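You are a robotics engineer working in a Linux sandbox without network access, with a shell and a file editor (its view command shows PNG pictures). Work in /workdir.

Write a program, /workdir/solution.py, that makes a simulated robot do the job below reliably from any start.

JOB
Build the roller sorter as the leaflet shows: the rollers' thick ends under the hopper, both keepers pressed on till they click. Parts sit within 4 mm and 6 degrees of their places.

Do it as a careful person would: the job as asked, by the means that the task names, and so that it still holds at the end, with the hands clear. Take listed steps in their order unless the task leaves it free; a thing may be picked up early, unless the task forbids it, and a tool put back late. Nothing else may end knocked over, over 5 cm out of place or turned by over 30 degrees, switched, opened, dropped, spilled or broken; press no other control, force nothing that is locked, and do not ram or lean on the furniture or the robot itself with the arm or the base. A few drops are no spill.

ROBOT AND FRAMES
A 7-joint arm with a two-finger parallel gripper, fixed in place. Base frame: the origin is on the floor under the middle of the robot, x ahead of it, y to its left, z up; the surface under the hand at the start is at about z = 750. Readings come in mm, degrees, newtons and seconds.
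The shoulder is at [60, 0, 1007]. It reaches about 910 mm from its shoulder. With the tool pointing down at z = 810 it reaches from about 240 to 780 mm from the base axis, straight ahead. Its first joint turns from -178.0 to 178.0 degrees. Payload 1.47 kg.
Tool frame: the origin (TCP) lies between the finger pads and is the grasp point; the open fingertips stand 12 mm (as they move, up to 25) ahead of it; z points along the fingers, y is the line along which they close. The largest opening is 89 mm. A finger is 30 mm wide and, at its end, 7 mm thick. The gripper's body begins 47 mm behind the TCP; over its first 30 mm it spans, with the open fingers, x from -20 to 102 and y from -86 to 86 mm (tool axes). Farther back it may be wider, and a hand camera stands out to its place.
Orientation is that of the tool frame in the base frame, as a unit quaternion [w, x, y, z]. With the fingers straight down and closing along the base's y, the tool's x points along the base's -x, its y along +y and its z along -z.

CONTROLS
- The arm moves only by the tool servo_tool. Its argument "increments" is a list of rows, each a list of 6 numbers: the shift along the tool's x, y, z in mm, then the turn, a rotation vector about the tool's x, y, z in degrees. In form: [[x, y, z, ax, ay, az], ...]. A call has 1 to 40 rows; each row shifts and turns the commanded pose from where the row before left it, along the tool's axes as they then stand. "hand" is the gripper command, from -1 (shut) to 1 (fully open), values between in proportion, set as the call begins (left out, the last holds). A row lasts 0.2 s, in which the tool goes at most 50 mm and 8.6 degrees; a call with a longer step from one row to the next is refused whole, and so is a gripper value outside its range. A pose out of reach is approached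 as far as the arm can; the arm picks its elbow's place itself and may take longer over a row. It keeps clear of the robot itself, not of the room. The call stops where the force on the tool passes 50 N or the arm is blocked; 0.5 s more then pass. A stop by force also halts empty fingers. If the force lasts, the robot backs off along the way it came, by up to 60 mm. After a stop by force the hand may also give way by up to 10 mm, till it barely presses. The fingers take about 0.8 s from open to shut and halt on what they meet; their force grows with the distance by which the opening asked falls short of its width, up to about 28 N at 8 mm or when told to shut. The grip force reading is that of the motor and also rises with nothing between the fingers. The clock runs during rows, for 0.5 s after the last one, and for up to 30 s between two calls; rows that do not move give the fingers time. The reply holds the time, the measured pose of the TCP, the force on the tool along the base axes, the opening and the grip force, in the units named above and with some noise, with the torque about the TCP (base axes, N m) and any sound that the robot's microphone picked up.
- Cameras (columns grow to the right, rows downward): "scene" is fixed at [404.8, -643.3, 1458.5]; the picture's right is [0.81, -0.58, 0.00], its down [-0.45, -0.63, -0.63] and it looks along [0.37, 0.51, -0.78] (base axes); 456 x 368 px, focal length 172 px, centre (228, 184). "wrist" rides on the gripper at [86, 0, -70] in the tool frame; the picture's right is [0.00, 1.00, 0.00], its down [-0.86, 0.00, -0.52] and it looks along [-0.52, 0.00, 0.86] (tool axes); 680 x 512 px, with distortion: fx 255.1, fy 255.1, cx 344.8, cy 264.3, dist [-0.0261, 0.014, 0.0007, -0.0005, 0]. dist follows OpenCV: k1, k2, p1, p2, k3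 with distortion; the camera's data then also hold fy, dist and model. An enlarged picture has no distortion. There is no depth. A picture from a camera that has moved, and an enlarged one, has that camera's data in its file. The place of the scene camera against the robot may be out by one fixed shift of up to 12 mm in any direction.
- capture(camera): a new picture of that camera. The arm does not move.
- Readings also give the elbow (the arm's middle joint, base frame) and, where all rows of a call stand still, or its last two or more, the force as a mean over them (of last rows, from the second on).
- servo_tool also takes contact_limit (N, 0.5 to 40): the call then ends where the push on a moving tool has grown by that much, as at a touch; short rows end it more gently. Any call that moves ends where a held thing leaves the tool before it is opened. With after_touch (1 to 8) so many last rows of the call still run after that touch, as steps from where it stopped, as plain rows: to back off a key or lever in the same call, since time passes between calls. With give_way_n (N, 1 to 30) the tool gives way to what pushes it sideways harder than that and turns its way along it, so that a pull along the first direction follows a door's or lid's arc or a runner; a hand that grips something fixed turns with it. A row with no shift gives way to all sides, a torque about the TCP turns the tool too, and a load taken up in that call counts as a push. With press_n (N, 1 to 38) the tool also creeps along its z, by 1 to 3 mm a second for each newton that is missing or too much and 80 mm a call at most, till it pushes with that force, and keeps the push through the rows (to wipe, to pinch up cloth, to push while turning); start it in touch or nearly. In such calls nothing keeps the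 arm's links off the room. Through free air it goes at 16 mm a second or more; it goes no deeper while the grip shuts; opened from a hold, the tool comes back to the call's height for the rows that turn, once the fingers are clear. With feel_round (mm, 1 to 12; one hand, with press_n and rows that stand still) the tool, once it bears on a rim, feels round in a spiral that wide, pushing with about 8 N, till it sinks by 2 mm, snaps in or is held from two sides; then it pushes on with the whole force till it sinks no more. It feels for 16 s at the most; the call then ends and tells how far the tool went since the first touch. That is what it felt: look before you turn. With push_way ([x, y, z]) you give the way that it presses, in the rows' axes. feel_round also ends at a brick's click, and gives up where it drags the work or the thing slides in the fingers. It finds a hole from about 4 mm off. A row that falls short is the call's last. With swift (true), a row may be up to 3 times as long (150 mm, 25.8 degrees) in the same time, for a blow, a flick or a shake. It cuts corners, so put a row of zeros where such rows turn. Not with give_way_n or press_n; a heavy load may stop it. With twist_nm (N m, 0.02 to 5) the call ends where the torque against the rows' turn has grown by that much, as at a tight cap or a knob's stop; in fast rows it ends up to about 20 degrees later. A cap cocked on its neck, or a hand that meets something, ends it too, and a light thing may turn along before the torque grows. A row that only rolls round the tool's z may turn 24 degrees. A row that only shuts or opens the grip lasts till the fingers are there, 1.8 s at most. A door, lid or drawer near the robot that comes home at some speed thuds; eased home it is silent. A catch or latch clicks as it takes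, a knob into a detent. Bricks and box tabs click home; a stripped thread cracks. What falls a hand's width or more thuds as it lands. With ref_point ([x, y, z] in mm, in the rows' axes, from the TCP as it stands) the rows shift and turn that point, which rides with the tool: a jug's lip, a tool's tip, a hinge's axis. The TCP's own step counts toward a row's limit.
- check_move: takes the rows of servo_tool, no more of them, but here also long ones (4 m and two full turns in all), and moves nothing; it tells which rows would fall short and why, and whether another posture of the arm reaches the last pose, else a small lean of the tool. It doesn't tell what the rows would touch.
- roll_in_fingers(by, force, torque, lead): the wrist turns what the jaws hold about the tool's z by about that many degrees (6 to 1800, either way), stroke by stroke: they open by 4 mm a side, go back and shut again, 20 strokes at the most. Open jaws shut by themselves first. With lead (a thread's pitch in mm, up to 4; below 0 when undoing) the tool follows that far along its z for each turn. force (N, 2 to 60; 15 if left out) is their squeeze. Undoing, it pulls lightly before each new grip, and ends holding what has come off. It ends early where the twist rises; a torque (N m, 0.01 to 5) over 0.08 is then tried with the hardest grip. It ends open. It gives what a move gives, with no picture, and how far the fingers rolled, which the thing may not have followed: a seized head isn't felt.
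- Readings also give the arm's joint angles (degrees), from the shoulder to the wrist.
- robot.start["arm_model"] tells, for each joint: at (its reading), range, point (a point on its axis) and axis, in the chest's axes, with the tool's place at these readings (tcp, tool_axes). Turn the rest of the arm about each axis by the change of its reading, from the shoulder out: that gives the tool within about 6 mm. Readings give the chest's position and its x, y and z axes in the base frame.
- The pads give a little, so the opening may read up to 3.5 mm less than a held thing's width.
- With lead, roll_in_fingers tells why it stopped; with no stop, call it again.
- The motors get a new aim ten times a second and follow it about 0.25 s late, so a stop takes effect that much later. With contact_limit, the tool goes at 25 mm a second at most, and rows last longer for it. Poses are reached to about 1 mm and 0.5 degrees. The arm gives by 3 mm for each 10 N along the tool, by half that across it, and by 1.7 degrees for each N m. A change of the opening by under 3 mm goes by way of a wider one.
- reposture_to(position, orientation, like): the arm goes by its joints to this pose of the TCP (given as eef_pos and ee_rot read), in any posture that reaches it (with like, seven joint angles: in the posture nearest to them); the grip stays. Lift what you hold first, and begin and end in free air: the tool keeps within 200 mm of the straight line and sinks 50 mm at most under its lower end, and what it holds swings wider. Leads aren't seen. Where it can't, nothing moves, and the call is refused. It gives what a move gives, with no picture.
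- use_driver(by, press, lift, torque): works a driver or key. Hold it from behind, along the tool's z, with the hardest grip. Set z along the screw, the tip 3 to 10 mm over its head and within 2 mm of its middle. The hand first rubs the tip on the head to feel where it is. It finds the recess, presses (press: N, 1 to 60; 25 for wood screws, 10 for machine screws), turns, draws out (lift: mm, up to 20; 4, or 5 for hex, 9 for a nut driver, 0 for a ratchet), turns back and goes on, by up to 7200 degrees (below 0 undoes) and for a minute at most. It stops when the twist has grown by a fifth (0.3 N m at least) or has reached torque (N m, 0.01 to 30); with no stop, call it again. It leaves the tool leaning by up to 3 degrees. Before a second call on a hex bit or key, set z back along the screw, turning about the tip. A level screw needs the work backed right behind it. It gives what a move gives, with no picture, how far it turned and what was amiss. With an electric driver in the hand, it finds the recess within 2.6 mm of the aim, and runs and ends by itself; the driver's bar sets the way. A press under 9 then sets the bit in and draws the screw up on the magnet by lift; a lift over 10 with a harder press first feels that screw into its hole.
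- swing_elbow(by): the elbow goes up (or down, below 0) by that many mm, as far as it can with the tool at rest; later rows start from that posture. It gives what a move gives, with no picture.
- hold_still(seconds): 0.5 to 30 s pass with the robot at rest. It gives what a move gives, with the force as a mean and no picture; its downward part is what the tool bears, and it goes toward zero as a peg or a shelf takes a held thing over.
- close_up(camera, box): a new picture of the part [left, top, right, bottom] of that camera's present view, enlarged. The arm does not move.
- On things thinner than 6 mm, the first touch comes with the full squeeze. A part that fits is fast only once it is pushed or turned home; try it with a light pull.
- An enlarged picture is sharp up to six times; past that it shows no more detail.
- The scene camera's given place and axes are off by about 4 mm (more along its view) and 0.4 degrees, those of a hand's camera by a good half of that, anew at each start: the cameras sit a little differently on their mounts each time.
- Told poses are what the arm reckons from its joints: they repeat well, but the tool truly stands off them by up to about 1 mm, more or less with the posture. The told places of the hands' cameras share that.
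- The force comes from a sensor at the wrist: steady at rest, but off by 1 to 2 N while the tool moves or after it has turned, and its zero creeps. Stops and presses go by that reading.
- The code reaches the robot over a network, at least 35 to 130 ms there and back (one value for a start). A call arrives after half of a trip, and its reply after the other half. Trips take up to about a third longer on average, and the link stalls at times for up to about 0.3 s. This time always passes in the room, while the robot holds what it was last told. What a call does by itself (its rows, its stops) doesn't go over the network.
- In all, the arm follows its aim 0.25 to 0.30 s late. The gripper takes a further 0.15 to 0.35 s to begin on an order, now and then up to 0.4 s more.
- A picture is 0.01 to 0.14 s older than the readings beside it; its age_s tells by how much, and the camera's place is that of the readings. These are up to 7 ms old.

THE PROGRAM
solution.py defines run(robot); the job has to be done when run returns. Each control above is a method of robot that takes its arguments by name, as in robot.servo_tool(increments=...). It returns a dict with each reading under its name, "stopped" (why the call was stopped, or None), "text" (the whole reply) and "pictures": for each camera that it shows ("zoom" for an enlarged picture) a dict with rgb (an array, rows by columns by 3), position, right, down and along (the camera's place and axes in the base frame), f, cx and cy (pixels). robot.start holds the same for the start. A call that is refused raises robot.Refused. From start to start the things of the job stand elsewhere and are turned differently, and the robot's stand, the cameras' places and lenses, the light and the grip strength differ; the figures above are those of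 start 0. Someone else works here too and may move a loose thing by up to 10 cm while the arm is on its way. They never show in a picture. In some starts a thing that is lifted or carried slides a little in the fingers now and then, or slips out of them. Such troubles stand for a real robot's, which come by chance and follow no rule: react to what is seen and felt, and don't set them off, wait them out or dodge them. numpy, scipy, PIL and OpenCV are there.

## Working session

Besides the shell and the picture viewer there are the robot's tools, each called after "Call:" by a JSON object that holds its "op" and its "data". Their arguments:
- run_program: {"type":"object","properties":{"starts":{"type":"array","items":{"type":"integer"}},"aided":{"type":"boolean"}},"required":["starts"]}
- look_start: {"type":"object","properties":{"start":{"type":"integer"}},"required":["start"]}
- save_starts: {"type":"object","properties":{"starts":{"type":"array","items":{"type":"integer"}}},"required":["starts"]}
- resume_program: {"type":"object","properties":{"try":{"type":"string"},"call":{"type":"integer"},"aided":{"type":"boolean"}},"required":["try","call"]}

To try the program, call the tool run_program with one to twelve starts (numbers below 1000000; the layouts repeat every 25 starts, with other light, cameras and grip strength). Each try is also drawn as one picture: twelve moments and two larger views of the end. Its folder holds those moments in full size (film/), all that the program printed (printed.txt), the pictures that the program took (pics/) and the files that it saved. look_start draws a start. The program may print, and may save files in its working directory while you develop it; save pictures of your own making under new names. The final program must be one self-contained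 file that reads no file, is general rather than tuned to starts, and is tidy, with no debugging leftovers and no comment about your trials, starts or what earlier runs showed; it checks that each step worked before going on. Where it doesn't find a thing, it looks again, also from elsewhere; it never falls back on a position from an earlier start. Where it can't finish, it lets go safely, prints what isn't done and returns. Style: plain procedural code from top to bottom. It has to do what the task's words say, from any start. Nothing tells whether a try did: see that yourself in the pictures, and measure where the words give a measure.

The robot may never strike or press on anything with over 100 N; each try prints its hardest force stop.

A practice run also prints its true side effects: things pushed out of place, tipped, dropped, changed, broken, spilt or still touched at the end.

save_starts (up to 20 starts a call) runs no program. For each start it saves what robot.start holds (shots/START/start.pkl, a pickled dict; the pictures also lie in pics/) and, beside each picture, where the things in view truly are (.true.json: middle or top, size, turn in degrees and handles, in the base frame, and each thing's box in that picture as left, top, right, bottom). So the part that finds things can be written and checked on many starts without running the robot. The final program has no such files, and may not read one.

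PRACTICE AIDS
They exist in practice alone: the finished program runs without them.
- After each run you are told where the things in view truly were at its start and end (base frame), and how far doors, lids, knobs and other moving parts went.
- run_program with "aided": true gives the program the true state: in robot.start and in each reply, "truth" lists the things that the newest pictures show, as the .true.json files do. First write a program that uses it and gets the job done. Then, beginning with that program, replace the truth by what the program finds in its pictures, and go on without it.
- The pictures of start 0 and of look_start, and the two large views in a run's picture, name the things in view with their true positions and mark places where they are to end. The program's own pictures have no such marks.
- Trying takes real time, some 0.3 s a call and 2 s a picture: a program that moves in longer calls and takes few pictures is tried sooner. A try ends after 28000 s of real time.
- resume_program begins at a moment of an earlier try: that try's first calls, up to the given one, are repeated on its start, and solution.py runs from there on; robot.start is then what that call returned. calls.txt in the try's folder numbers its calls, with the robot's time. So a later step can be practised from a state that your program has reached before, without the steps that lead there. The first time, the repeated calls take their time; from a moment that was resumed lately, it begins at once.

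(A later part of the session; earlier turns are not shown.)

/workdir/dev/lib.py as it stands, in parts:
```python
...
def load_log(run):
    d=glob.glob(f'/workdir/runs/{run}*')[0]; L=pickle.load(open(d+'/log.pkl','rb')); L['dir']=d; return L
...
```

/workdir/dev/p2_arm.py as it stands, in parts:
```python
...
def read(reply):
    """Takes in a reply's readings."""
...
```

```bash
cd /workdir; cat dev/p6_job.py; cat dev/lib.py dev/show.py; cat /tmp/t3.py; ls runs/007_start100 runs/007_start100/film
```

```text
# ---------------------------------------------------------------- looking round

def survey(fallen):
    """Looks over the bench from several places and notes the things that are missing; gives the pictures."""
    views = []
    for bearing, reach, lean in OUTLOOKS:
        if travel(overlook(bearing, reach, 310, lean)):
            views.append(take())
            discover(views[-1], fallen)
    return views


def look_down_at(point, height, turn, lean=0.0):
    """Brings the camera over a point, turned by so much from the arm's own plane."""
    x, y, _ = point - STATE["arm"]["points"][0]
    for tilt in (lean, lean + 15, lean + 30):
        tool = overlook(np.degrees(np.arctan2(y, x)), np.hypot(x, y), height, tilt) @ pose(turn=turn * Z)
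        eye, sight = carry(tool, [86, 0, -70]), tool[:3, :3] @ [-0.35, 0, 0.94]
        if travel(moved(tool, (point - eye - sight * (point[2] - eye[2]) / sight[2]) * [1, 1, 0])):
            return True
    return False


def settle_camera():
    """Calibrates the camera on the bed, and measures the things found so far anew."""
    bed, sightings = of_kind("bed")[0], []
    for height, turn, lean in [(210, 110, 0), (230, 0, 35), (210, 0, 0), (210, -110, 0)]:
        if look_down_at(carry(bed["pose"], 17 * Z), height, turn, lean):
            view = take_close(corners_of(bed))
            seen, match = search(view, "bed", [bed["pose"]], [12, 12, 0, 0, 0, 3], others(bed), (10, 10, 5, 1, 1, 5))
            match = match_of(view, seen, others(bed), (10, 10, 5, 1, 1, 5), 1.0)
            note("sighting", match, seen, view)
            if match > SURE:
                sightings.append((view["told"], inverse(view["camera"]) @ seen["pose"]))
    calibrate(sightings)
    for thing in others(bed):
        view = thing.pop("view")
        view["camera"] = view["told"] @ STATE["mount"]
        again, match = search(view, thing["kind"], [levelled(thing)], [8, 8, 0, 0, 0, 4], others(thing), ON_BENCH)
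        if match > SURE:
            thing["pose"] = again["pose"]


def levelled(thing):
    """The resting pose that is nearest to the thing's pose."""
    frame = thing["pose"]
    rest = min(resting_poses(thing["kind"], True), key=lambda rest: abs(rest[2, 3] - frame[2, 3]) + 100 * norm(rest[2, :3] - frame[2, :3]))
    x, y, _ = (frame[:3, :3] @ rest[:3, :3].T)[:, 0]
    return moved(rest, frame[:3, 3] * [1, 1, 0], np.degrees(np.arctan2(y, x)) * Z)


# ---------------------------------------------------------------- picking up

def around(thing, margin):
    return middle_of(thing) + (corners_of(thing) - middle_of(thing)) * (1 + margin / thing["shape"]["radius"])


def locate(thing):
    """Measures a loose thing from where the hand is. Tells whether it is still about there."""
    view = take_close(around(thing, 15))
    found, match = search(view, thing["kind"], [thing["pose"]], [7, 7, 0, 0, 0, 8], others(thing), ON_BENCH)
    note("locate", match, found, view)
    if match > SURE:
        thing["pose"] = found["pose"]
    return match > SURE


def pick_up(thing, grip):
    """Comes down on the thing from the hover and grips it. Tells whether it is in the fingers."""
    tool = thing["pose"] @ grip["tool"]
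    set_gap(opening(grip["width"], True))
    move(raised(tool, STATE["aim"][2, 3] - tool[2, 3]))
    move(tool, 4.0, contact_limit=8.0)
    note("down", tool[:3, 3] - STATE["tool"][:3, 3], STATE["force"])
    if is_at(tool):
        set_gap(0)
        note("shut", STATE["gap"], grip["width"], STATE["force"])
        if abs(STATE["gap"] + 1.5 - grip["width"]) < 4:
            STATE.update({"held": thing, "width": grip["width"], "in hand": inverse(grip["tool"])})
            move(raised(STATE["aim"], 30), 8.0)
            note("lifted", STATE["gap"], STATE["force"])
            return True
        set_gap(opening(grip["width"], True))
    move(raised(STATE["aim"], PICK_HOVER))
    return False


def let_go(rise):
    """Opens the fingers a little and rises clear of what they held."""
    set_gap(opening(STATE["width"], False))
    STATE["held"] = None
    move(raised(STATE["aim"], rise), 10.0)


# ---------------------------------------------------------------- setting in

def built():
    """The bed with all that is built in."""
    return of_kind("bed") + [thing for thing in THINGS if "seat" in thing]


def see_sorter(view):
    """Measures the bed with what is built on it."""
    group = built()
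    for thing in group[1:]:
        thing["pose"] = group[0]["pose"] @ thing["seat"]
    match = fit(view, group, others(*group), (5, 5, 1, 0.1, 0.1, 2), 4.0)
    note("sorter", match, group, view)
    return match


def see_held(view, widely):
    """Measures how the part sits in the fingers."""
    thing, slack = STATE["held"], (3, 1, 2, 0.4, 3, 0.4)
    seen = new_thing(thing["kind"], STATE["tool"] @ STATE["in hand"])
    if widely:
        seen, match = search(view, thing["kind"], [seen["pose"]], [6, 1, 6, 0, 10, 0], others(thing), slack, STATE["tool"])
    else:
        match = match_of(view, seen, others(thing), slack, 1.5, STATE["tool"])
    change = inverse(STATE["tool"]) @ seen["pose"] @ inverse(STATE["in hand"])
    note("held", match, change[:3, 3], turn_between(np.eye(4), change), seen, view)
    if match > 0.4:
        STATE["in hand"] = inverse(STATE["tool"]) @ seen["pose"]
    thing["pose"] = STATE["tool"] @ STATE["in hand"]
    return match > 0.4


def sight(seat, widely):
    """Measures the held part and its seat in one picture; gives the pose in which it would be seated."""
    thing, group = STATE["held"], built()
    thing["pose"] = STATE["tool"] @ STATE["in hand"]
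    bed = group[0]
    if thing["kind"] in ("bearing", "keeper"):
        group = [one for one in group[1:] if one["kind"] in ("frame", "bearing") and one["seat"][0, 3] == seat[0, 3]]
    view = take_close(np.vstack([around(thing, 12), around(new_thing(thing["kind"], bed["pose"] @ seat), 25)]))
    see_held(view, widely)
    match = fit(view, group, others(*group), (2, 2, 0.5, 0.15, 0.15, 1), 1.5)
    note("seat", match, group, view)
    return group[0]["pose"] @ inverse(group[0].get("seat", np.eye(4))) @ seat


def bring(goal, step=10.0, **options):
    """Moves the hand so that the held part comes to this pose."""
    return move(goal @ inverse(STATE["tool"] @ STATE["in hand"]) @ STATE["aim"], step, **options)


def height_over(goal):
    return (STATE["tool"] @ STATE["in hand"])[2, 3] - goal[2, 3]


def set_in(seat):
    """Aligns the held part over its seat by sight and lowers it in by feel."""
    thing = STATE["held"]
    depth = SEATING[thing["kind"].split()[-1]]
    thing["pose"] = STATE["tool"] @ STATE["in hand"]
    see_sorter(take())
    goal = sight(seat, True)
    bring(raised(goal, depth + 4))
    for _ in range(3):
        goal = sight(seat, False)
        off = carry(thing["pose"], thing["shape"]["corners"]) - carry(raised(goal, height_over(goal)), thing["shape"]["corners"])
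        note("off", (middle_of(thing) - carry(goal, thing["shape"]["middle"])) @ goal[:3, :3], turn_between(goal, thing["pose"]))
        if norm(off[:, :2].mean(axis=0)) < 0.4 and abs(off).max() < 1.0:
            break
        bring(raised(goal, depth + 4))
    reply = bring(raised(goal, -8), 1.2, contact_limit=8.0)
    note("touch", height_over(goal), STATE["force"], reply["stopped"], reply["text"][-150:])
    reply = follow([STATE["aim"]] * 5, press_n=30 if thing["kind"] == "keeper" else 15)
    note("press", height_over(goal), STATE["force"], reply["stopped"], reply["text"][-150:])
    goal = sight(seat, False)
    note("in", (middle_of(thing) - carry(goal, thing["shape"]["middle"])) @ goal[:3, :3], turn_between(goal, thing["pose"]))
    let_go(50)
    thing["seat"] = seat
    view = take_close(around(thing, 25))
    match = match_of(view, thing, others(thing), (3, 3, 3, 2, 2, 3), 2.0)
    note("after", match, (middle_of(thing) - carry(goal, thing["shape"]["middle"])) @ goal[:3, :3], turn_between(goal, thing["pose"]), thing, view)
    return True


def set_down(goal):
    """Stands the held part on the bench."""
    thing = STATE["held"]
    thing["pose"] = STATE["tool"] @ STATE["in hand"]
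    see_held(take_close(around(thing, 15)), True)
    bring(raised(goal, 8))
    bring(raised(goal, -5), 1.2, contact_limit=5.0)
    thing["pose"] = goal
    let_go(PICK_HOVER)


def build_in(kind, place):
    """Fetches a part of this kind and seats it at this place on the bed."""
    bed, banned, looks = of_kind("bed")[0], set(), 0
    seats = [pose(place, turn * Z) for turn in ((0,) if kind in ("roller", "hopper") else (0, 180))]
    for _ in range(12):
        loose = [thing for thing in of_kind(kind) if "seat" not in thing]
        if not loose:
            return False
        thing = min(loose, key=lambda thing: norm(middle_of(thing) - carry(bed["pose"], place)))
        planned = plan(thing, [bed["pose"] @ seat for seat in seats], banned)
        if planned is None:
            return False
        grip, goal, is_seat = planned
        tool = thing["pose"] @ grip["tool"]
        note("plan", kind, grip["width"], lean_of(tool), lean_of(goal @ grip["tool"]), is_seat, tool[:3, 3])
        hover = raised(tool, PICK_HOVER)
        if looks == 0 or norm(hover[:3, 3] - STATE["tool"][:3, 3]) > 20 or norm(turn_between(hover, STATE["tool"])) > 20:
            if not travel(hover, tool):
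                banned.add(id(grip))
                continue
            looks += 1
            if not locate(thing):
                return False
            continue
        looks = 0
        if not pick_up(thing, grip):
            continue
        tool = goal @ grip["tool"]
        if not travel(raised(tool, SEATING[kind.split()[-1]] + 25 if is_seat else 50), tool) or not still_held():
            note("lost on the way", STATE["gap"], STATE["tool"][:3, 3])
            return False
        if not is_seat:
            set_down(goal)
        elif set_in(min(seats, key=lambda seat: norm(turn_between(bed["pose"] @ seat, goal)))):
            return True
    return False


def run(robot):
    THINGS.clear()
    STATE.update(robot=robot, mount=np.eye(4), bench=BENCH_HEIGHT, held=None, clutter=np.zeros((0, 3)))
    read(robot.start)
    learn_arm(robot.start)
    STATE["aim"] = STATE["tool"]
    learn_bench_hue(view_of(robot.start["pictures"]["wrist"]))
    map_clutter(survey(False))
    settle_camera()
    for kind, place in STEPS:
        if not build_in(kind, place):
            print("not done:", kind)
            break
    travel(overlook(0, 400, 310, 0))


OUTLOOKS = [(0, 400, 10), (30, 420, 15), (33, 640, 31), (0, 620, 31), (-36, 640, 31), (-30, 420, 15)]
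POCKET_FLOOR, SLOT_FLOOR = 8.0, 6.0
STEPS = ([(colour + " cup", (x, 0, POCKET_FLOOR)) for colour, x in [("red", -63), ("green", 0), ("yellow", 63)]]
         + [("frame", (x, 0, SLOT_FLOOR)) for x in (-112, 112)]
         + [("bearing", (x, y, SLOT_FLOOR + 62)) for x in (-112, 112) for y in (20, -20)]
         + [("roller", (0, y, SLOT_FLOOR + 75)) for y in (20, -20)]
         + [("keeper", (x, 0, SLOT_FLOOR + 82)) for x in (-112, 112)] + [("hopper", (-68, 0, 103))])
import pickle,glob,time,sys,os
os.environ.setdefault('OMP_NUM_THREADS','1')
for f in sorted(glob.glob('/workdir/dev/p[0-9]_*.py')): exec(compile(open(f).read(),f,'exec'))
NAMES={'sorter bed':'bed','end frame':'frame','bronze bearing':'bearing','stepped roller':'roller','orange keeper':'keeper','blue hopper':'hopper','red catch cup':'red cup','green catch cup':'green cup','yellow catch cup':'yellow cup','roller rest':'rest'}
SYM={'bed':360,'hopper':360,'roller':360}
def true_thing(t):
    k=NAMES[t['name']]; yaw=t['yaw']-(90 if k=='roller' else 0); T=pose(turn=Z*yaw); T[:3,3]=np.array(t['centre'])-T[:3,:3]@SHAPES[k]['middle']
    return new_thing(k,T)
def yaw_of(T): return np.degrees(np.arctan2(T[1,0],T[0,0]))
def err(a,b):
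    s=SYM.get(a['kind'],180); return np.r_[middle_of(a)-middle_of(b),(yaw_of(a['pose'])-yaw_of(b['pose'])+s/2)%s-s/2]
def overlay(view,things,k=1.0,blockers=(),rot=True):
    o=cv2.resize(np.clip(view['image'],0,255).astype(np.uint8),None,fx=k,fy=k,interpolation=cv2.INTER_CUBIC)
    for t in things:
        P,A,S=seen_edges(view,[t],[b for b in list(things)+list(blockers) if b is not t])
        if len(P)==0: continue
        n,d,w=edge_offsets(view,P,A,2.0)
        for a,ww,d_ in zip(project(view,P),w,d): cv2.circle(o,tuple(np.round(((a+.5)*k-.5)*16).astype(int)),12,(255,255,0) if ww>.3 and abs(d_)<1.3 else (255,0,255),-1,cv2.LINE_AA,4)
    return np.ascontiguousarray(o[::-1,::-1]) if rot else o
def sheet(ims,out='/tmp/m.png',cols=3,labels=None):
    h=max(i.shape[0] for i in ims); w=max(i.shape[1] for i in ims); W=np.zeros((h*((len(ims)+cols-1)//cols),w*cols,3),np.uint8)
    for i,im in enumerate(ims):
        im=np.ascontiguousarray(im)
        if labels: cv2.putText(im,labels[i],(4,16),0,.55,(255,255,255),1,cv2.LINE_AA)
        W[i//cols*h:i//cols*h+im.shape[0],i%cols*w:i%cols*w+im.shape[1]]=im
    cv2.imwrite(out,W[:,:,::-1])
np.set_printoptions(precision=2,suppress=True,linewidth=200)
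def note(*a): pass
def load_log(run):
    d=glob.glob(f'/workdir/runs/{run}*')[0]; L=pickle.load(open(d+'/log.pkl','rb')); L['dir']=d; return L
def picture_of(L,call):
    name,k,r=L['replies'][call-1]; c=list(r['pictures'])[0]
    p=r['pictures'][c]
    if 'rgb' in p: return dict(p,rgb=cv2.imdecode(p['rgb'],1))
    import json
    for f in glob.glob(f"{L['dir']}/pics/*_{c}.json"):
        j=json.load(open(f))
        if 'position' in j and norm(np.array(j['position'])-p['position'])<.06 and abs(j['f']-p['f'])<.06 and abs(j['cx']-p['cx'])<.06: return dict(p,rgb=cv2.imread(f[:-4]+'png')[:,:,::-1])
    return dict(p,rgb=np.zeros((512,680,3),np.uint8))
def shot(L,i):
    s=L['shots'][i]; STATE.update(mount=np.eye(4),gap=s['gap'],tool=s['tool'],bench=750.)
    learn_bench_hue(view_of(L['start']['pictures']['wrist']))
    v=view_of(picture_of(L,s['call'])); v['camera']=s['camera']
    return v,[new_thing(*t) for t in s['things']],[new_thing(*t) for t in s['all']]
exec(open('/workdir/dev/lib.py').read())
L=load_log(sys.argv[1]); ims=[]; lab=[]; k=float(os.environ.get('K',1))
for a in sys.argv[2:]:
    if a[0]=='c': ims.append(cv2.resize(np.ascontiguousarray(picture_of(L,int(a[1:]))['rgb'][::-1,::-1]),None,fx=k,fy=k)); lab.append(a); continue
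    v,th,al=shot(L,int(a)); ims.append(overlay(v,th,k,al)); lab.append(f"#{a} {L['shots'][int(a)]['tag']}")
sheet(ims,cols=int(os.environ.get('C',3)),labels=lab)
exec(open('/workdir/dev/lib.py').read())
def note(*a): pass
Z0=6
ORDER=[('red cup',(-63,0,8)),('green cup',(0,0,8)),('yellow cup',(63,0,8)),('frame',(-112,0,Z0)),('frame',(112,0,Z0))]+[('bearing',(x,y,Z0+62)) for x in (-112,112) for y in (20,-20)]+[('roller',(0,y,Z0+75)) for y in (20,-20)]+[('keeper',(x,0,Z0+82)) for x in (-112,112)]+[('hopper',(-68,0,103))]
for f in sorted(glob.glob('runs/00[56]_*/survey.pkl'))[int(sys.argv[1])::int(sys.argv[2])]:
    d=pickle.load(open(f,'rb')); STATE.update(mount=np.eye(4),gap=88.8,bench=750.,held=None); THINGS.clear(); W=[]; TR={}; learn_arm(d['start'])
    for v in d['views']:
        STATE['tool']=v['tool']; w=view_of(v['wide']); W.append(w)
        if v is d['views'][0]: learn_bench_hue(w)
        for t in v['truth']:
            if t['name'] in NAMES: TR[t['name'],tuple(t['centre'])]=true_thing(t)
    THINGS.extend(TR.values()); map_clutter(W); bed=of_kind('bed')[0]['pose']; out=[]; t0=time.time()
    for kind,p in ORDER:
        th=min([t for t in of_kind(kind) if 'seat' not in t],key=lambda t:norm(middle_of(t)-carry(bed,p)))
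        seats=[bed@pose(p,a*Z) for a in ((0,) if kind in('roller','hopper') else (0,180))]; s=kind[:3]
        for n in range(3):
            r=plan(th,seats,())
            if r is None: s+=' NONE r%d/%d'%(norm(middle_of(th)[:2]-[60,0]),norm(seats[0][:2,3]-[60,0])); break
            g,Q,fin=r; s+=' w%d l%d'%(g['width'],round(lean_of(th['pose']@g['tool'])))+('' if fin else ' >'); th['pose']=Q
            if fin: break
        th['pose']=seats[0]; th['seat']=1; out.append(s)
    print(f[9:17],bed[:2,3],round(yaw_of(bed)),round(time.time()-t0),'|'.join(out),flush=True)
runs/007_start100:
calls.txt
film
film.png
log.pkl
notes.txt
pics
printed.txt
solution.py

runs/007_start100/film:
00_0s.png
01_22s.png
02_41s.png
03_68s.png
04_93s.png
05_120s.png
06_146s.png
07_185s.png
08_230s.png
09_289s.png
10_340s.png
11_399s.png
```

View /workdir/start0/pics/000_wrist.png

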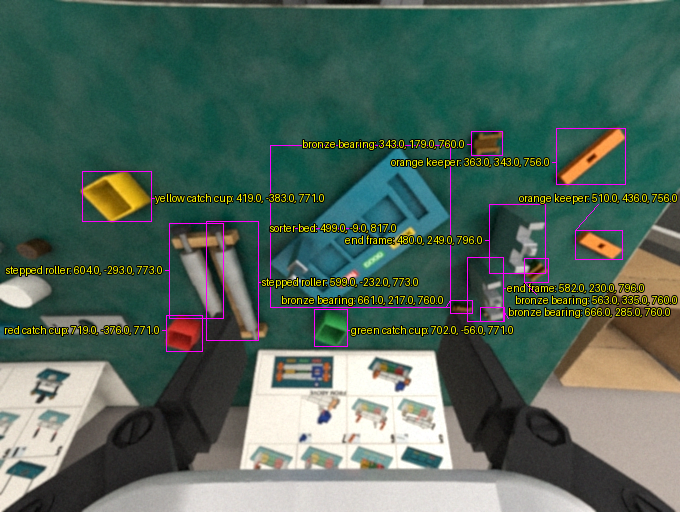

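```bash
cd /workdir; grep -E "touch|press|after| in |down|shut" runs/007_start100/notes.txt | cut -c1-220 | head -70; tail -5 runs/007_start100/calls.txt | cut -c1-250
```

```text
43 down [0.24 0.35 0.88] [-0.2  0.1  0.3]
44 shut 52.10 52 [0.  0.1 0.1]
58 touch -0.22 [-0.1 -0.1  0.8] stopped in row 18: the force on the tool changed by as much as was asked; the commanded pose now lies on the row's line, as far along as the tool got  stopped in row 18: the force on the t
59 press -0.84 [-7.5  3.2 12.6] None bout the tool's z of: [60.0, -280.0] chest position: [-0.3, 0.0, 1007.0] chest axes: [[1.0, 0.0, 0.0004], [0.0, 1.0, -0.0001], [-0.0004, 0.0001, 1.0]]
60 in [-0.44 -0.83 -0.23] [-0.53 -0.95 -0.32]
63 after 0.57 [-0.73 -0.14  0.73] [-1.15 -0.94  0.05] red cup@[541.6 -55.8 780.2]y132.6 #33
70 down [0.14 0.27 0.25] [ 0.2  0.2 -0.1]
71 shut 52.10 52 [0.1 0.1 2.1]
82 touch 0.34 [-0.4 -0.3  0.5] stopped in row 19: the force on the tool changed by as much as was asked; the commanded pose now lies on the row's line, as far along as the tool got  stopped in row 19: the force on the to
83 press 0.04 [-6.7 -0.3 13.3] None urn about the tool's z of: [130.0, -230.0] chest position: [-0.2, -0.1, 1007.0] chest axes: [[1.0, 0.0, 0.0004], [0.0, 1.0, 0.0], [-0.0004, 0.0, 1.0]]
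84 in [1.12 0.14 0.29] [-0.18 -0.23  0.01]
87 after 0.63 [ 0.11  0.06 -0.42] [ 0.11 -0.17 -0.07] green cup@[498.5  -8.4 779.2]y-47.4 #44
94 down [-0.05  0.11 -0.28] [-0.2  0.1 -0.2]
95 shut 52.10 52 [-0.2 -0.1  0.1]
106 touch 8.20 [-0.7  0.2  0.7] stopped in row 11: the force on the tool changed by as much as was asked; the commanded pose now lies on the row's line, as far along as the tool got  stopped in row 11: the force on the t
107 press 7.99 [-5.1 -2.9 15.4] None ut the tool's z of: [140.0, -220.0] chest position: [-0.2, -0.2, 1007.0] chest axes: [[1.0, 0.0, 0.0003], [0.0, 1.0, 0.0001], [-0.0003, -0.0001, 1.0]]
108 in [-0.33  0.33  7.59] [-0.13  0.05 -0.31]
111 after 0.35 [-0.97  0.26  6.38] [ 1.1   2.88 -0.97] yellow cup@[455.3  38.7 786.2]y-48.2 #55
116 down [-0.41  0.01 -0.24] [ 0.7 -0.1  0.3]
117 shut 20.10 20 [ 0.  -0.3  0.3]
131 touch 10.46 [-0.3  0.  -3.3] stopped in row 9: the force on the tool changed by as much as was asked; the commanded pose now lies on the row's line, as far along as the tool got ] stopped in row 9: the force on the t
132 press 1.96 [-7.3  0.5 13.1] None ut the tool's z of: [260.0, -130.0] chest position: [-0.3, -0.1, 1007.0] chest axes: [[1.0, 0.0, 0.0004], [0.0, 1.0, -0.0001], [-0.0004, 0.0001, 1.0]]
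133 in [-0.57 -0.03  1.8 ] [ 0.62 -0.14 -0.09]
136 after 0.97 [-0.73 -0.33  1.54] [ 0.74 -0.2  -0.14] frame@[574.6 -91.5 804.3]y132.6 #68
143 down [ 0.63  0.02 -0.46] [0.1 0.2 0.1]
144 shut 20.10 20 [-0.1 -0.2  0.2]
155 touch 1.45 [-0.6 -0.2 -2.4] stopped in row 16: the force on the tool changed by as much as was asked; the commanded pose now lies on the row's line, as far along as the tool got  stopped in row 16: the force on the t
156 press 1.45 [-4.3 -1.9 10.3] None ut the tool's z of: [210.0, -140.0] chest position: [-0.1, -0.2, 1007.0] chest axes: [[1.0, 0.0, 0.0002], [0.0, 1.0, 0.0001], [-0.0002, -0.0001, 1.0]]
157 in [-0.11 -0.59  1.15] [ 0.03 -0.32  0.09]
160 after 0.92 [-0.18 -0.52  1.92] [ 0.06 -0.44  0.18] frame@[423.6  74.  805. ]y132.7 #79
167 down [-0.05 -0.15 -0.51] [0.1 0.2 0.1]
168 shut 32.00 32 [0.  0.2 0. ]
182 touch -0.32 [-0.2 -0.1  0.4] stopped in row 26: the force on the tool changed by as much as was asked; the commanded pose now lies on the row's line, as far along as the tool got  stopped in row 26: the force on the 
183 press -0.42 [-5.9  0.5 14. ] None out the tool's z of: [270.0, -130.0] chest position: [-0.3, 0.0, 1007.0] chest axes: [[1.0, 0.0, 0.0004], [0.0, 1.0, -0.0001], [-0.0004, 0.0001, 1.0]]
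184 in [-0.78  0.39 -0.66] [ 0.06 -0.06  0.04]
187 after 0.95 [-0.49 -0.21 -0.15] [-0.04  0.11 -0.05] bearing@[ 560.3 -105.6  829.5]y132.5 #92
194 down [ 0.12  0.03 -0.83] [0.1 0.  0.2]
195 shut 32.00 32 [0.  0.3 0.2]
209 touch 12.69 [-0.1  0.   0.5] stopped in row 16: the force on the tool changed by as much as was asked; the commanded pose now lies on the row's line, as far along as the tool got  stopped in row 16: the force on the 
210 press 11.70 [-4.   1.5 14.7] None out the tool's z of: [260.0, -140.0] chest position: [-0.2, 0.0, 1007.0] chest axes: [[1.0, 0.0, 0.0004], [0.0, 1.0, -0.0001], [-0.0004, 0.0001, 1.0]]
211 in [-0.58 -2.22 12.42] [ 0.36 -0.69 -0.41]
214 after 0.13 [-0.6  -4.93 15.05] [ 4.09 -2.35 -0.01] bearing@[593.4 -76.3 844.9]y133.2 #105
221 down [-0.22  0.18 -0.82] [-0.2  0.1  0.1]
222 shut 32.00 32 [-0.1 -0.1  0.2]
235 touch -0.45 [-0.6 -0.1  0.8] stopped in row 25: the force on the tool changed by as much as was asked; the commanded pose now lies on the row's line, as far along as the tool got  stopped in row 25: the force on the 
236 press -0.65 [-5.5 -2.1 13.4] None ut the tool's z of: [210.0, -150.0] chest position: [-0.2, -0.2, 1007.0] chest axes: [[1.0, 0.0, 0.0003], [0.0, 1.0, 0.0001], [-0.0003, -0.0001, 1.0]]
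237 in [-0.73  0.33 -0.58] [ 0.32 -0.19 -0.13]
240 after 0.96 [-0.13  0.06 -0.28] [-0.11 -0.01 -0.14] bearing@[408.9  59.7 829.1]y132.6 #118
247 down [-0.43 -0.11 -0.57] [ 0.2 -0.2  0. ]
248 shut 32.00 32 [0.2 0.  0.2]
257 touch 18.67 [-1.1 -0.5  1. ] stopped in row 10: the force on the tool changed by as much as was asked; the commanded pose now lies on the row's line, as far along as the tool got  stopped in row 10: the force on the 
258 press -0.53 [-4.1 -1.3  8.2] None ut the tool's z of: [200.0, -140.0] chest position: [-0.1, -0.2, 1007.0] chest axes: [[1.0, 0.0, 0.0002], [0.0, 1.0, 0.0001], [-0.0002, -0.0001, 1.0]]
259 in [-0.42  0.16 -0.57] [ 0.3  -0.26 -0.26]
262 after 0.97 [-0.05  0.13 -0.66] [-0.29  0.17 -0.27] bearing@[438.5  87.  829.1]y132.8 #127
269 down [-0.54 -1.17 -0.26] [-0.3 -0.3  0.2]
270 shut 28.40 29 [-1.8  0.1  3.2]
284 touch 0.75 [ 0.1  0.  -2.4] stopped in row 17: the force on the tool changed by as much as was asked; the commanded pose now lies on the row's line, as far along as the tool got  stopped in row 17: the force on the t
285 press 0.74 [-5.1 -0.2 11. ] None turn about the tool's z of: [310.0, -40.0] chest position: [-0.2, -0.1, 1007.0] chest axes: [[1.0, 0.0, 0.0003], [0.0, 1.0, 0.0], [-0.0003, 0.0, 1.0]]
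286 in [-0.71 -0.19  0.79] [ 0.   -0.09 -0.07]
289 after 0.84 [-0.9  -0.38  1.32] [-0.37  0.36  0.01] roller@[490.2 -26.7 833.6]y132.6 #140
286 391.3 s close_up
287 393.2 s servo_tool
288 394.9 s servo_tool
289 395.0 s close_up
290 399.0 s reposture_to
```

View /workdir/runs/007_start100/film.png

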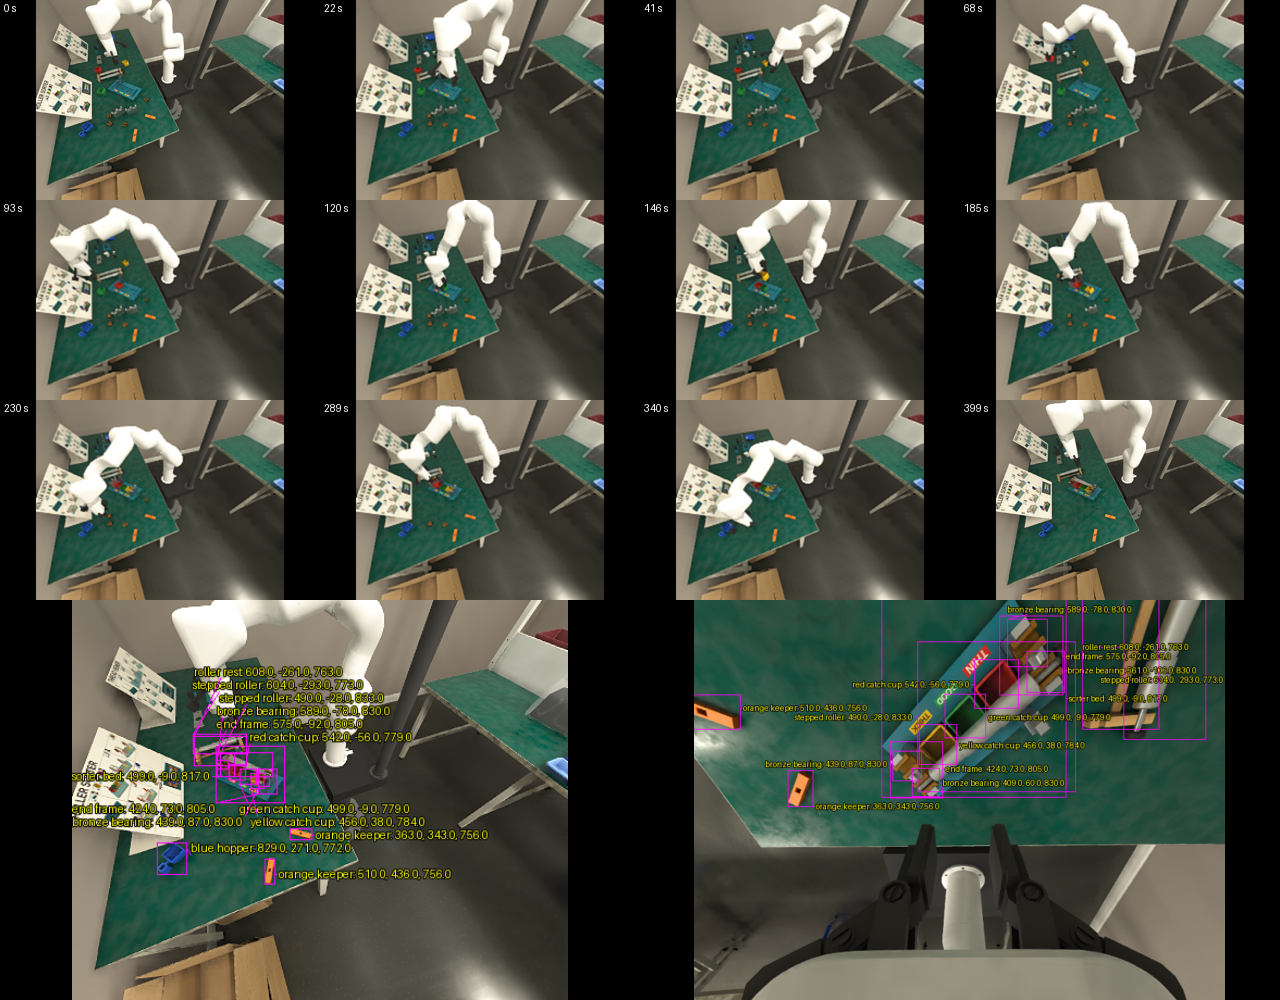

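```bash
cd /workdir; export OMP_NUM_THREADS=1; cat > /tmp/a.py <<'E'
exec(open('/workdir/dev/lib.py').read())
L=load_log('007')
keys=set()
for n,k,r in L['replies']: keys|=set(r)
print(keys)
n,k,r=L['replies'][57]; print(r['text'])
for i,(n,k,r) in enumerate(L['replies']):
    t=r.get('text','')
    if 'sound' in t or 'click' in t or 'thud' in t or 'hear' in t: print(i+1,[l for l in t.split('\n') if 'sound' in l or 'click' in l or 'thud' in l or 'hear' in l])
E
python3 /tmp/a.py; cat runs/007_start100/printed.txt | head -20; cat /tmp/t1.py
```

```text
{'2.48 times; it has an f, cx and cy of its own', '3.04 times; it has an f, cx and cy of its own', '5.56 times; it has an f, cx and cy of its own', 'chest position', 'stopped in row 19', '2.17 times; it has an f, cx and cy of its own', '2.00 times; it has an f, cx and cy of its own', '3.20 times; it has an f, cx and cy of its own', '2.68 times; it has an f, cx and cy of its own', '5.86 times; it has an f, cx and cy of its own', '3.16 times; it has an f, cx and cy of its own', '5.65 times; it has an f, cx and cy of its own', '4.18 times; it has an f, cx and cy of its own', 'stopped', '4.78 times; it has an f, cx and cy of its own', '2.07 times; it has an f, cx and cy of its own', 'stopped in row 9', '3.36 times; it has an f, cx and cy of its own', 'grasp_force', 'time', '5.92 times; it has an f, cx and cy of its own', '2.51 times; it has an f, cx and cy of its own', 'stopped in row 26', '1.98 times; it has an f, cx and cy of its own', 'stopped in row 25', '2.01 times; it has an f, cx and cy of its own', '2.21 times; it has an f, cx and cy of its own', '2.26 times; it has an f, cx and cy of its own', '1.72 times; it has an f, cx and cy of its own', '2.25 times; it has an f, cx and cy of its own', '4.06 times; it has an f, cx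 and cy of its own', '5.19 times; it has an f, cx and cy of its own', '1.68 times; it has an f, cx and cy of its own', '3.67 times; it has an f, cx and cy of its own', 'elbow', 'truth', 'joint angles', 'stopped in row 16', '2.09 times; it has an f, cx and cy of its own', 'pictures', '2.28 times; it has an f, cx and cy of its own', '2.93 times; it has an f, cx and cy of its own', '3.06 times; it has an f, cx and cy of its own', 'eef_pos', '2.15 times; it has an f, cx and cy of its own', '1.71 times; it has an f, cx and cy of its own', '5.91 times; it has an f, cx and cy of its own', '1.24 times; it has an f, cx and cy of its own', 'mean force', 'torque', '4.88 times; it has an f, cx and cy of its own', '2.30 times; it has an f, cx and cy of its own', '1.69 times; it has an f, cx and cy of its own', '1.61 times; it has an f, cx and cy of its own', 'stopped in row 17', 'chest axes', 'grip_width', '1.70 times; it has an f, cx and cy of its own', '2.31 times; it has an f, cx and cy of its own', '2.81 times; it has an f, cx and cy of its own', '2.71 times; it has an f, cx and cy of its own', 'taken', '3.76 times; it has an f, cx and cy of its own', 'ee_rot', '3.17 times; it has an f, cx and cy of its own', '2.96 times; it has an f, cx and cy of its own', 'text', "joints allow a turn about the tool's z of", '5.78 times; it has an f, cx and cy of its own', '1.67 times; it has an f, cx and cy of its own', '1.40 times; it has an f, cx and cy of its own', 'contact_force', '1.14 times; it has an f, cx and cy of its own', '5.93 times; it has an f, cx and cy of its own', '1.04 times; it has an f, cx and cy of its own', '3.15 times; it has an f, cx and cy of its own', '2.94 times; it has an f, cx and cy of its own', '3.91 times; it has an f, cx and cy of its own', '5.95 times; it has an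 f, cx and cy of its own', 'stopped in row 11', '2.61 times; it has an f, cx and cy of its own', '3.22 times; it has an f, cx and cy of its own', '3.14 times; it has an f, cx and cy of its own', '4.15 times; it has an f, cx and cy of its own', '2.05 times; it has an f, cx and cy of its own', '5.88 times; it has an f, cx and cy of its own', 'stopped in row 18', '3.18 times; it has an f, cx and cy of its own', '3.07 times; it has an f, cx and cy of its own', 'stopped in row 10'}
time: 81.3
eef_pos: [529.1, -41.3, 805.6]
ee_rot: [0.109, 0.884, -0.385, 0.242]
contact_force: [-0.1, -0.1, 0.8]
torque: [0.03, 0.03, -0.01]
grip_width: 52.1
grasp_force: 27.8
joint angles: [7.0, 10.5, -9.2, 139.0, -68.5, 21.5, 108.4]
elbow: [165.1, 4.0, 1286.1]
joints allow a turn about the tool's z of: [70.0, -280.0]
chest position: [0.1, -0.1, 1007.0]
chest axes: [[1.0, 0.0, 0.0], [0.0, 1.0, 0.0], [0.0, 0.0, 1.0]]
stopped in row 18: the force on the tool changed by as much as was asked; the commanded pose now lies on the row's line, as far along as the tool got
not done: roller
calls 290 cpu 47
exec(open('/workdir/dev/lib.py').read())
rng=np.random.default_rng(1); res={}; bad=[];lab=[]
for f in sorted(glob.glob('runs/00[56]_*/survey.pkl'))[int(sys.argv[1])::int(sys.argv[2])]:
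    d=pickle.load(open(f,'rb')); STATE.update(mount=np.eye(4),gap=88.8)
    for v in d['views']:
        STATE['tool']=v['tool']; w=view_of(v['wide'])
        if v is d['views'][0]: learn_bench_hue(w)
        for t,z in v['zooms']:
            T=true_thing(t); k=T['kind']; zv=view_of(z); r=SHAPES[k]['radius']
            off=np.r_[rng.uniform(-1,1,2)*r*.25,0]; y0=rng.uniform(0,30)
            g=[moved(T['pose'],off,Z*(a+y0),middle_of(T)) for a in range(0,SYM.get(k,180),30)]
            t0=time.time(); th,m=search(zv,k,g,[r*.5,r*.5,0,0,0,20],[],(10,10,2,.3,.3,10)); e=err(th,T)
            cc=colour_cover(zv,th,[])
            if k=='roller': e=min([err(th,true_thing(u)) for u in v['truth'] if u['name']=='stepped roller'],key=norm)
            ok=norm(e[:2])<7 and abs(e[3])<4; res.setdefault(k,[]).append((ok,m,*cc,time.time()-t0))
            if not ok or m<.5: print(f[5:17],k,e,round(m,2),np.array(cc)); bad.append(cv2.resize(overlay(zv,[th]),None,fx=.7,fy=.7,interpolation=cv2.INTER_AREA)); lab.append(f'{k} {m:.2f} {ok}')
for k,r in res.items():
    r=np.array(r,float); print(k,len(r),int(r[:,0].sum()),'match',np.percentile(r[:,1],[0,20,50]),'cover',np.percentile(r[:,2],[0,20,50]),'t',r[:,4].mean().round(2))
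if bad: sheet(bad[:16],cols=4,labels=lab)
```

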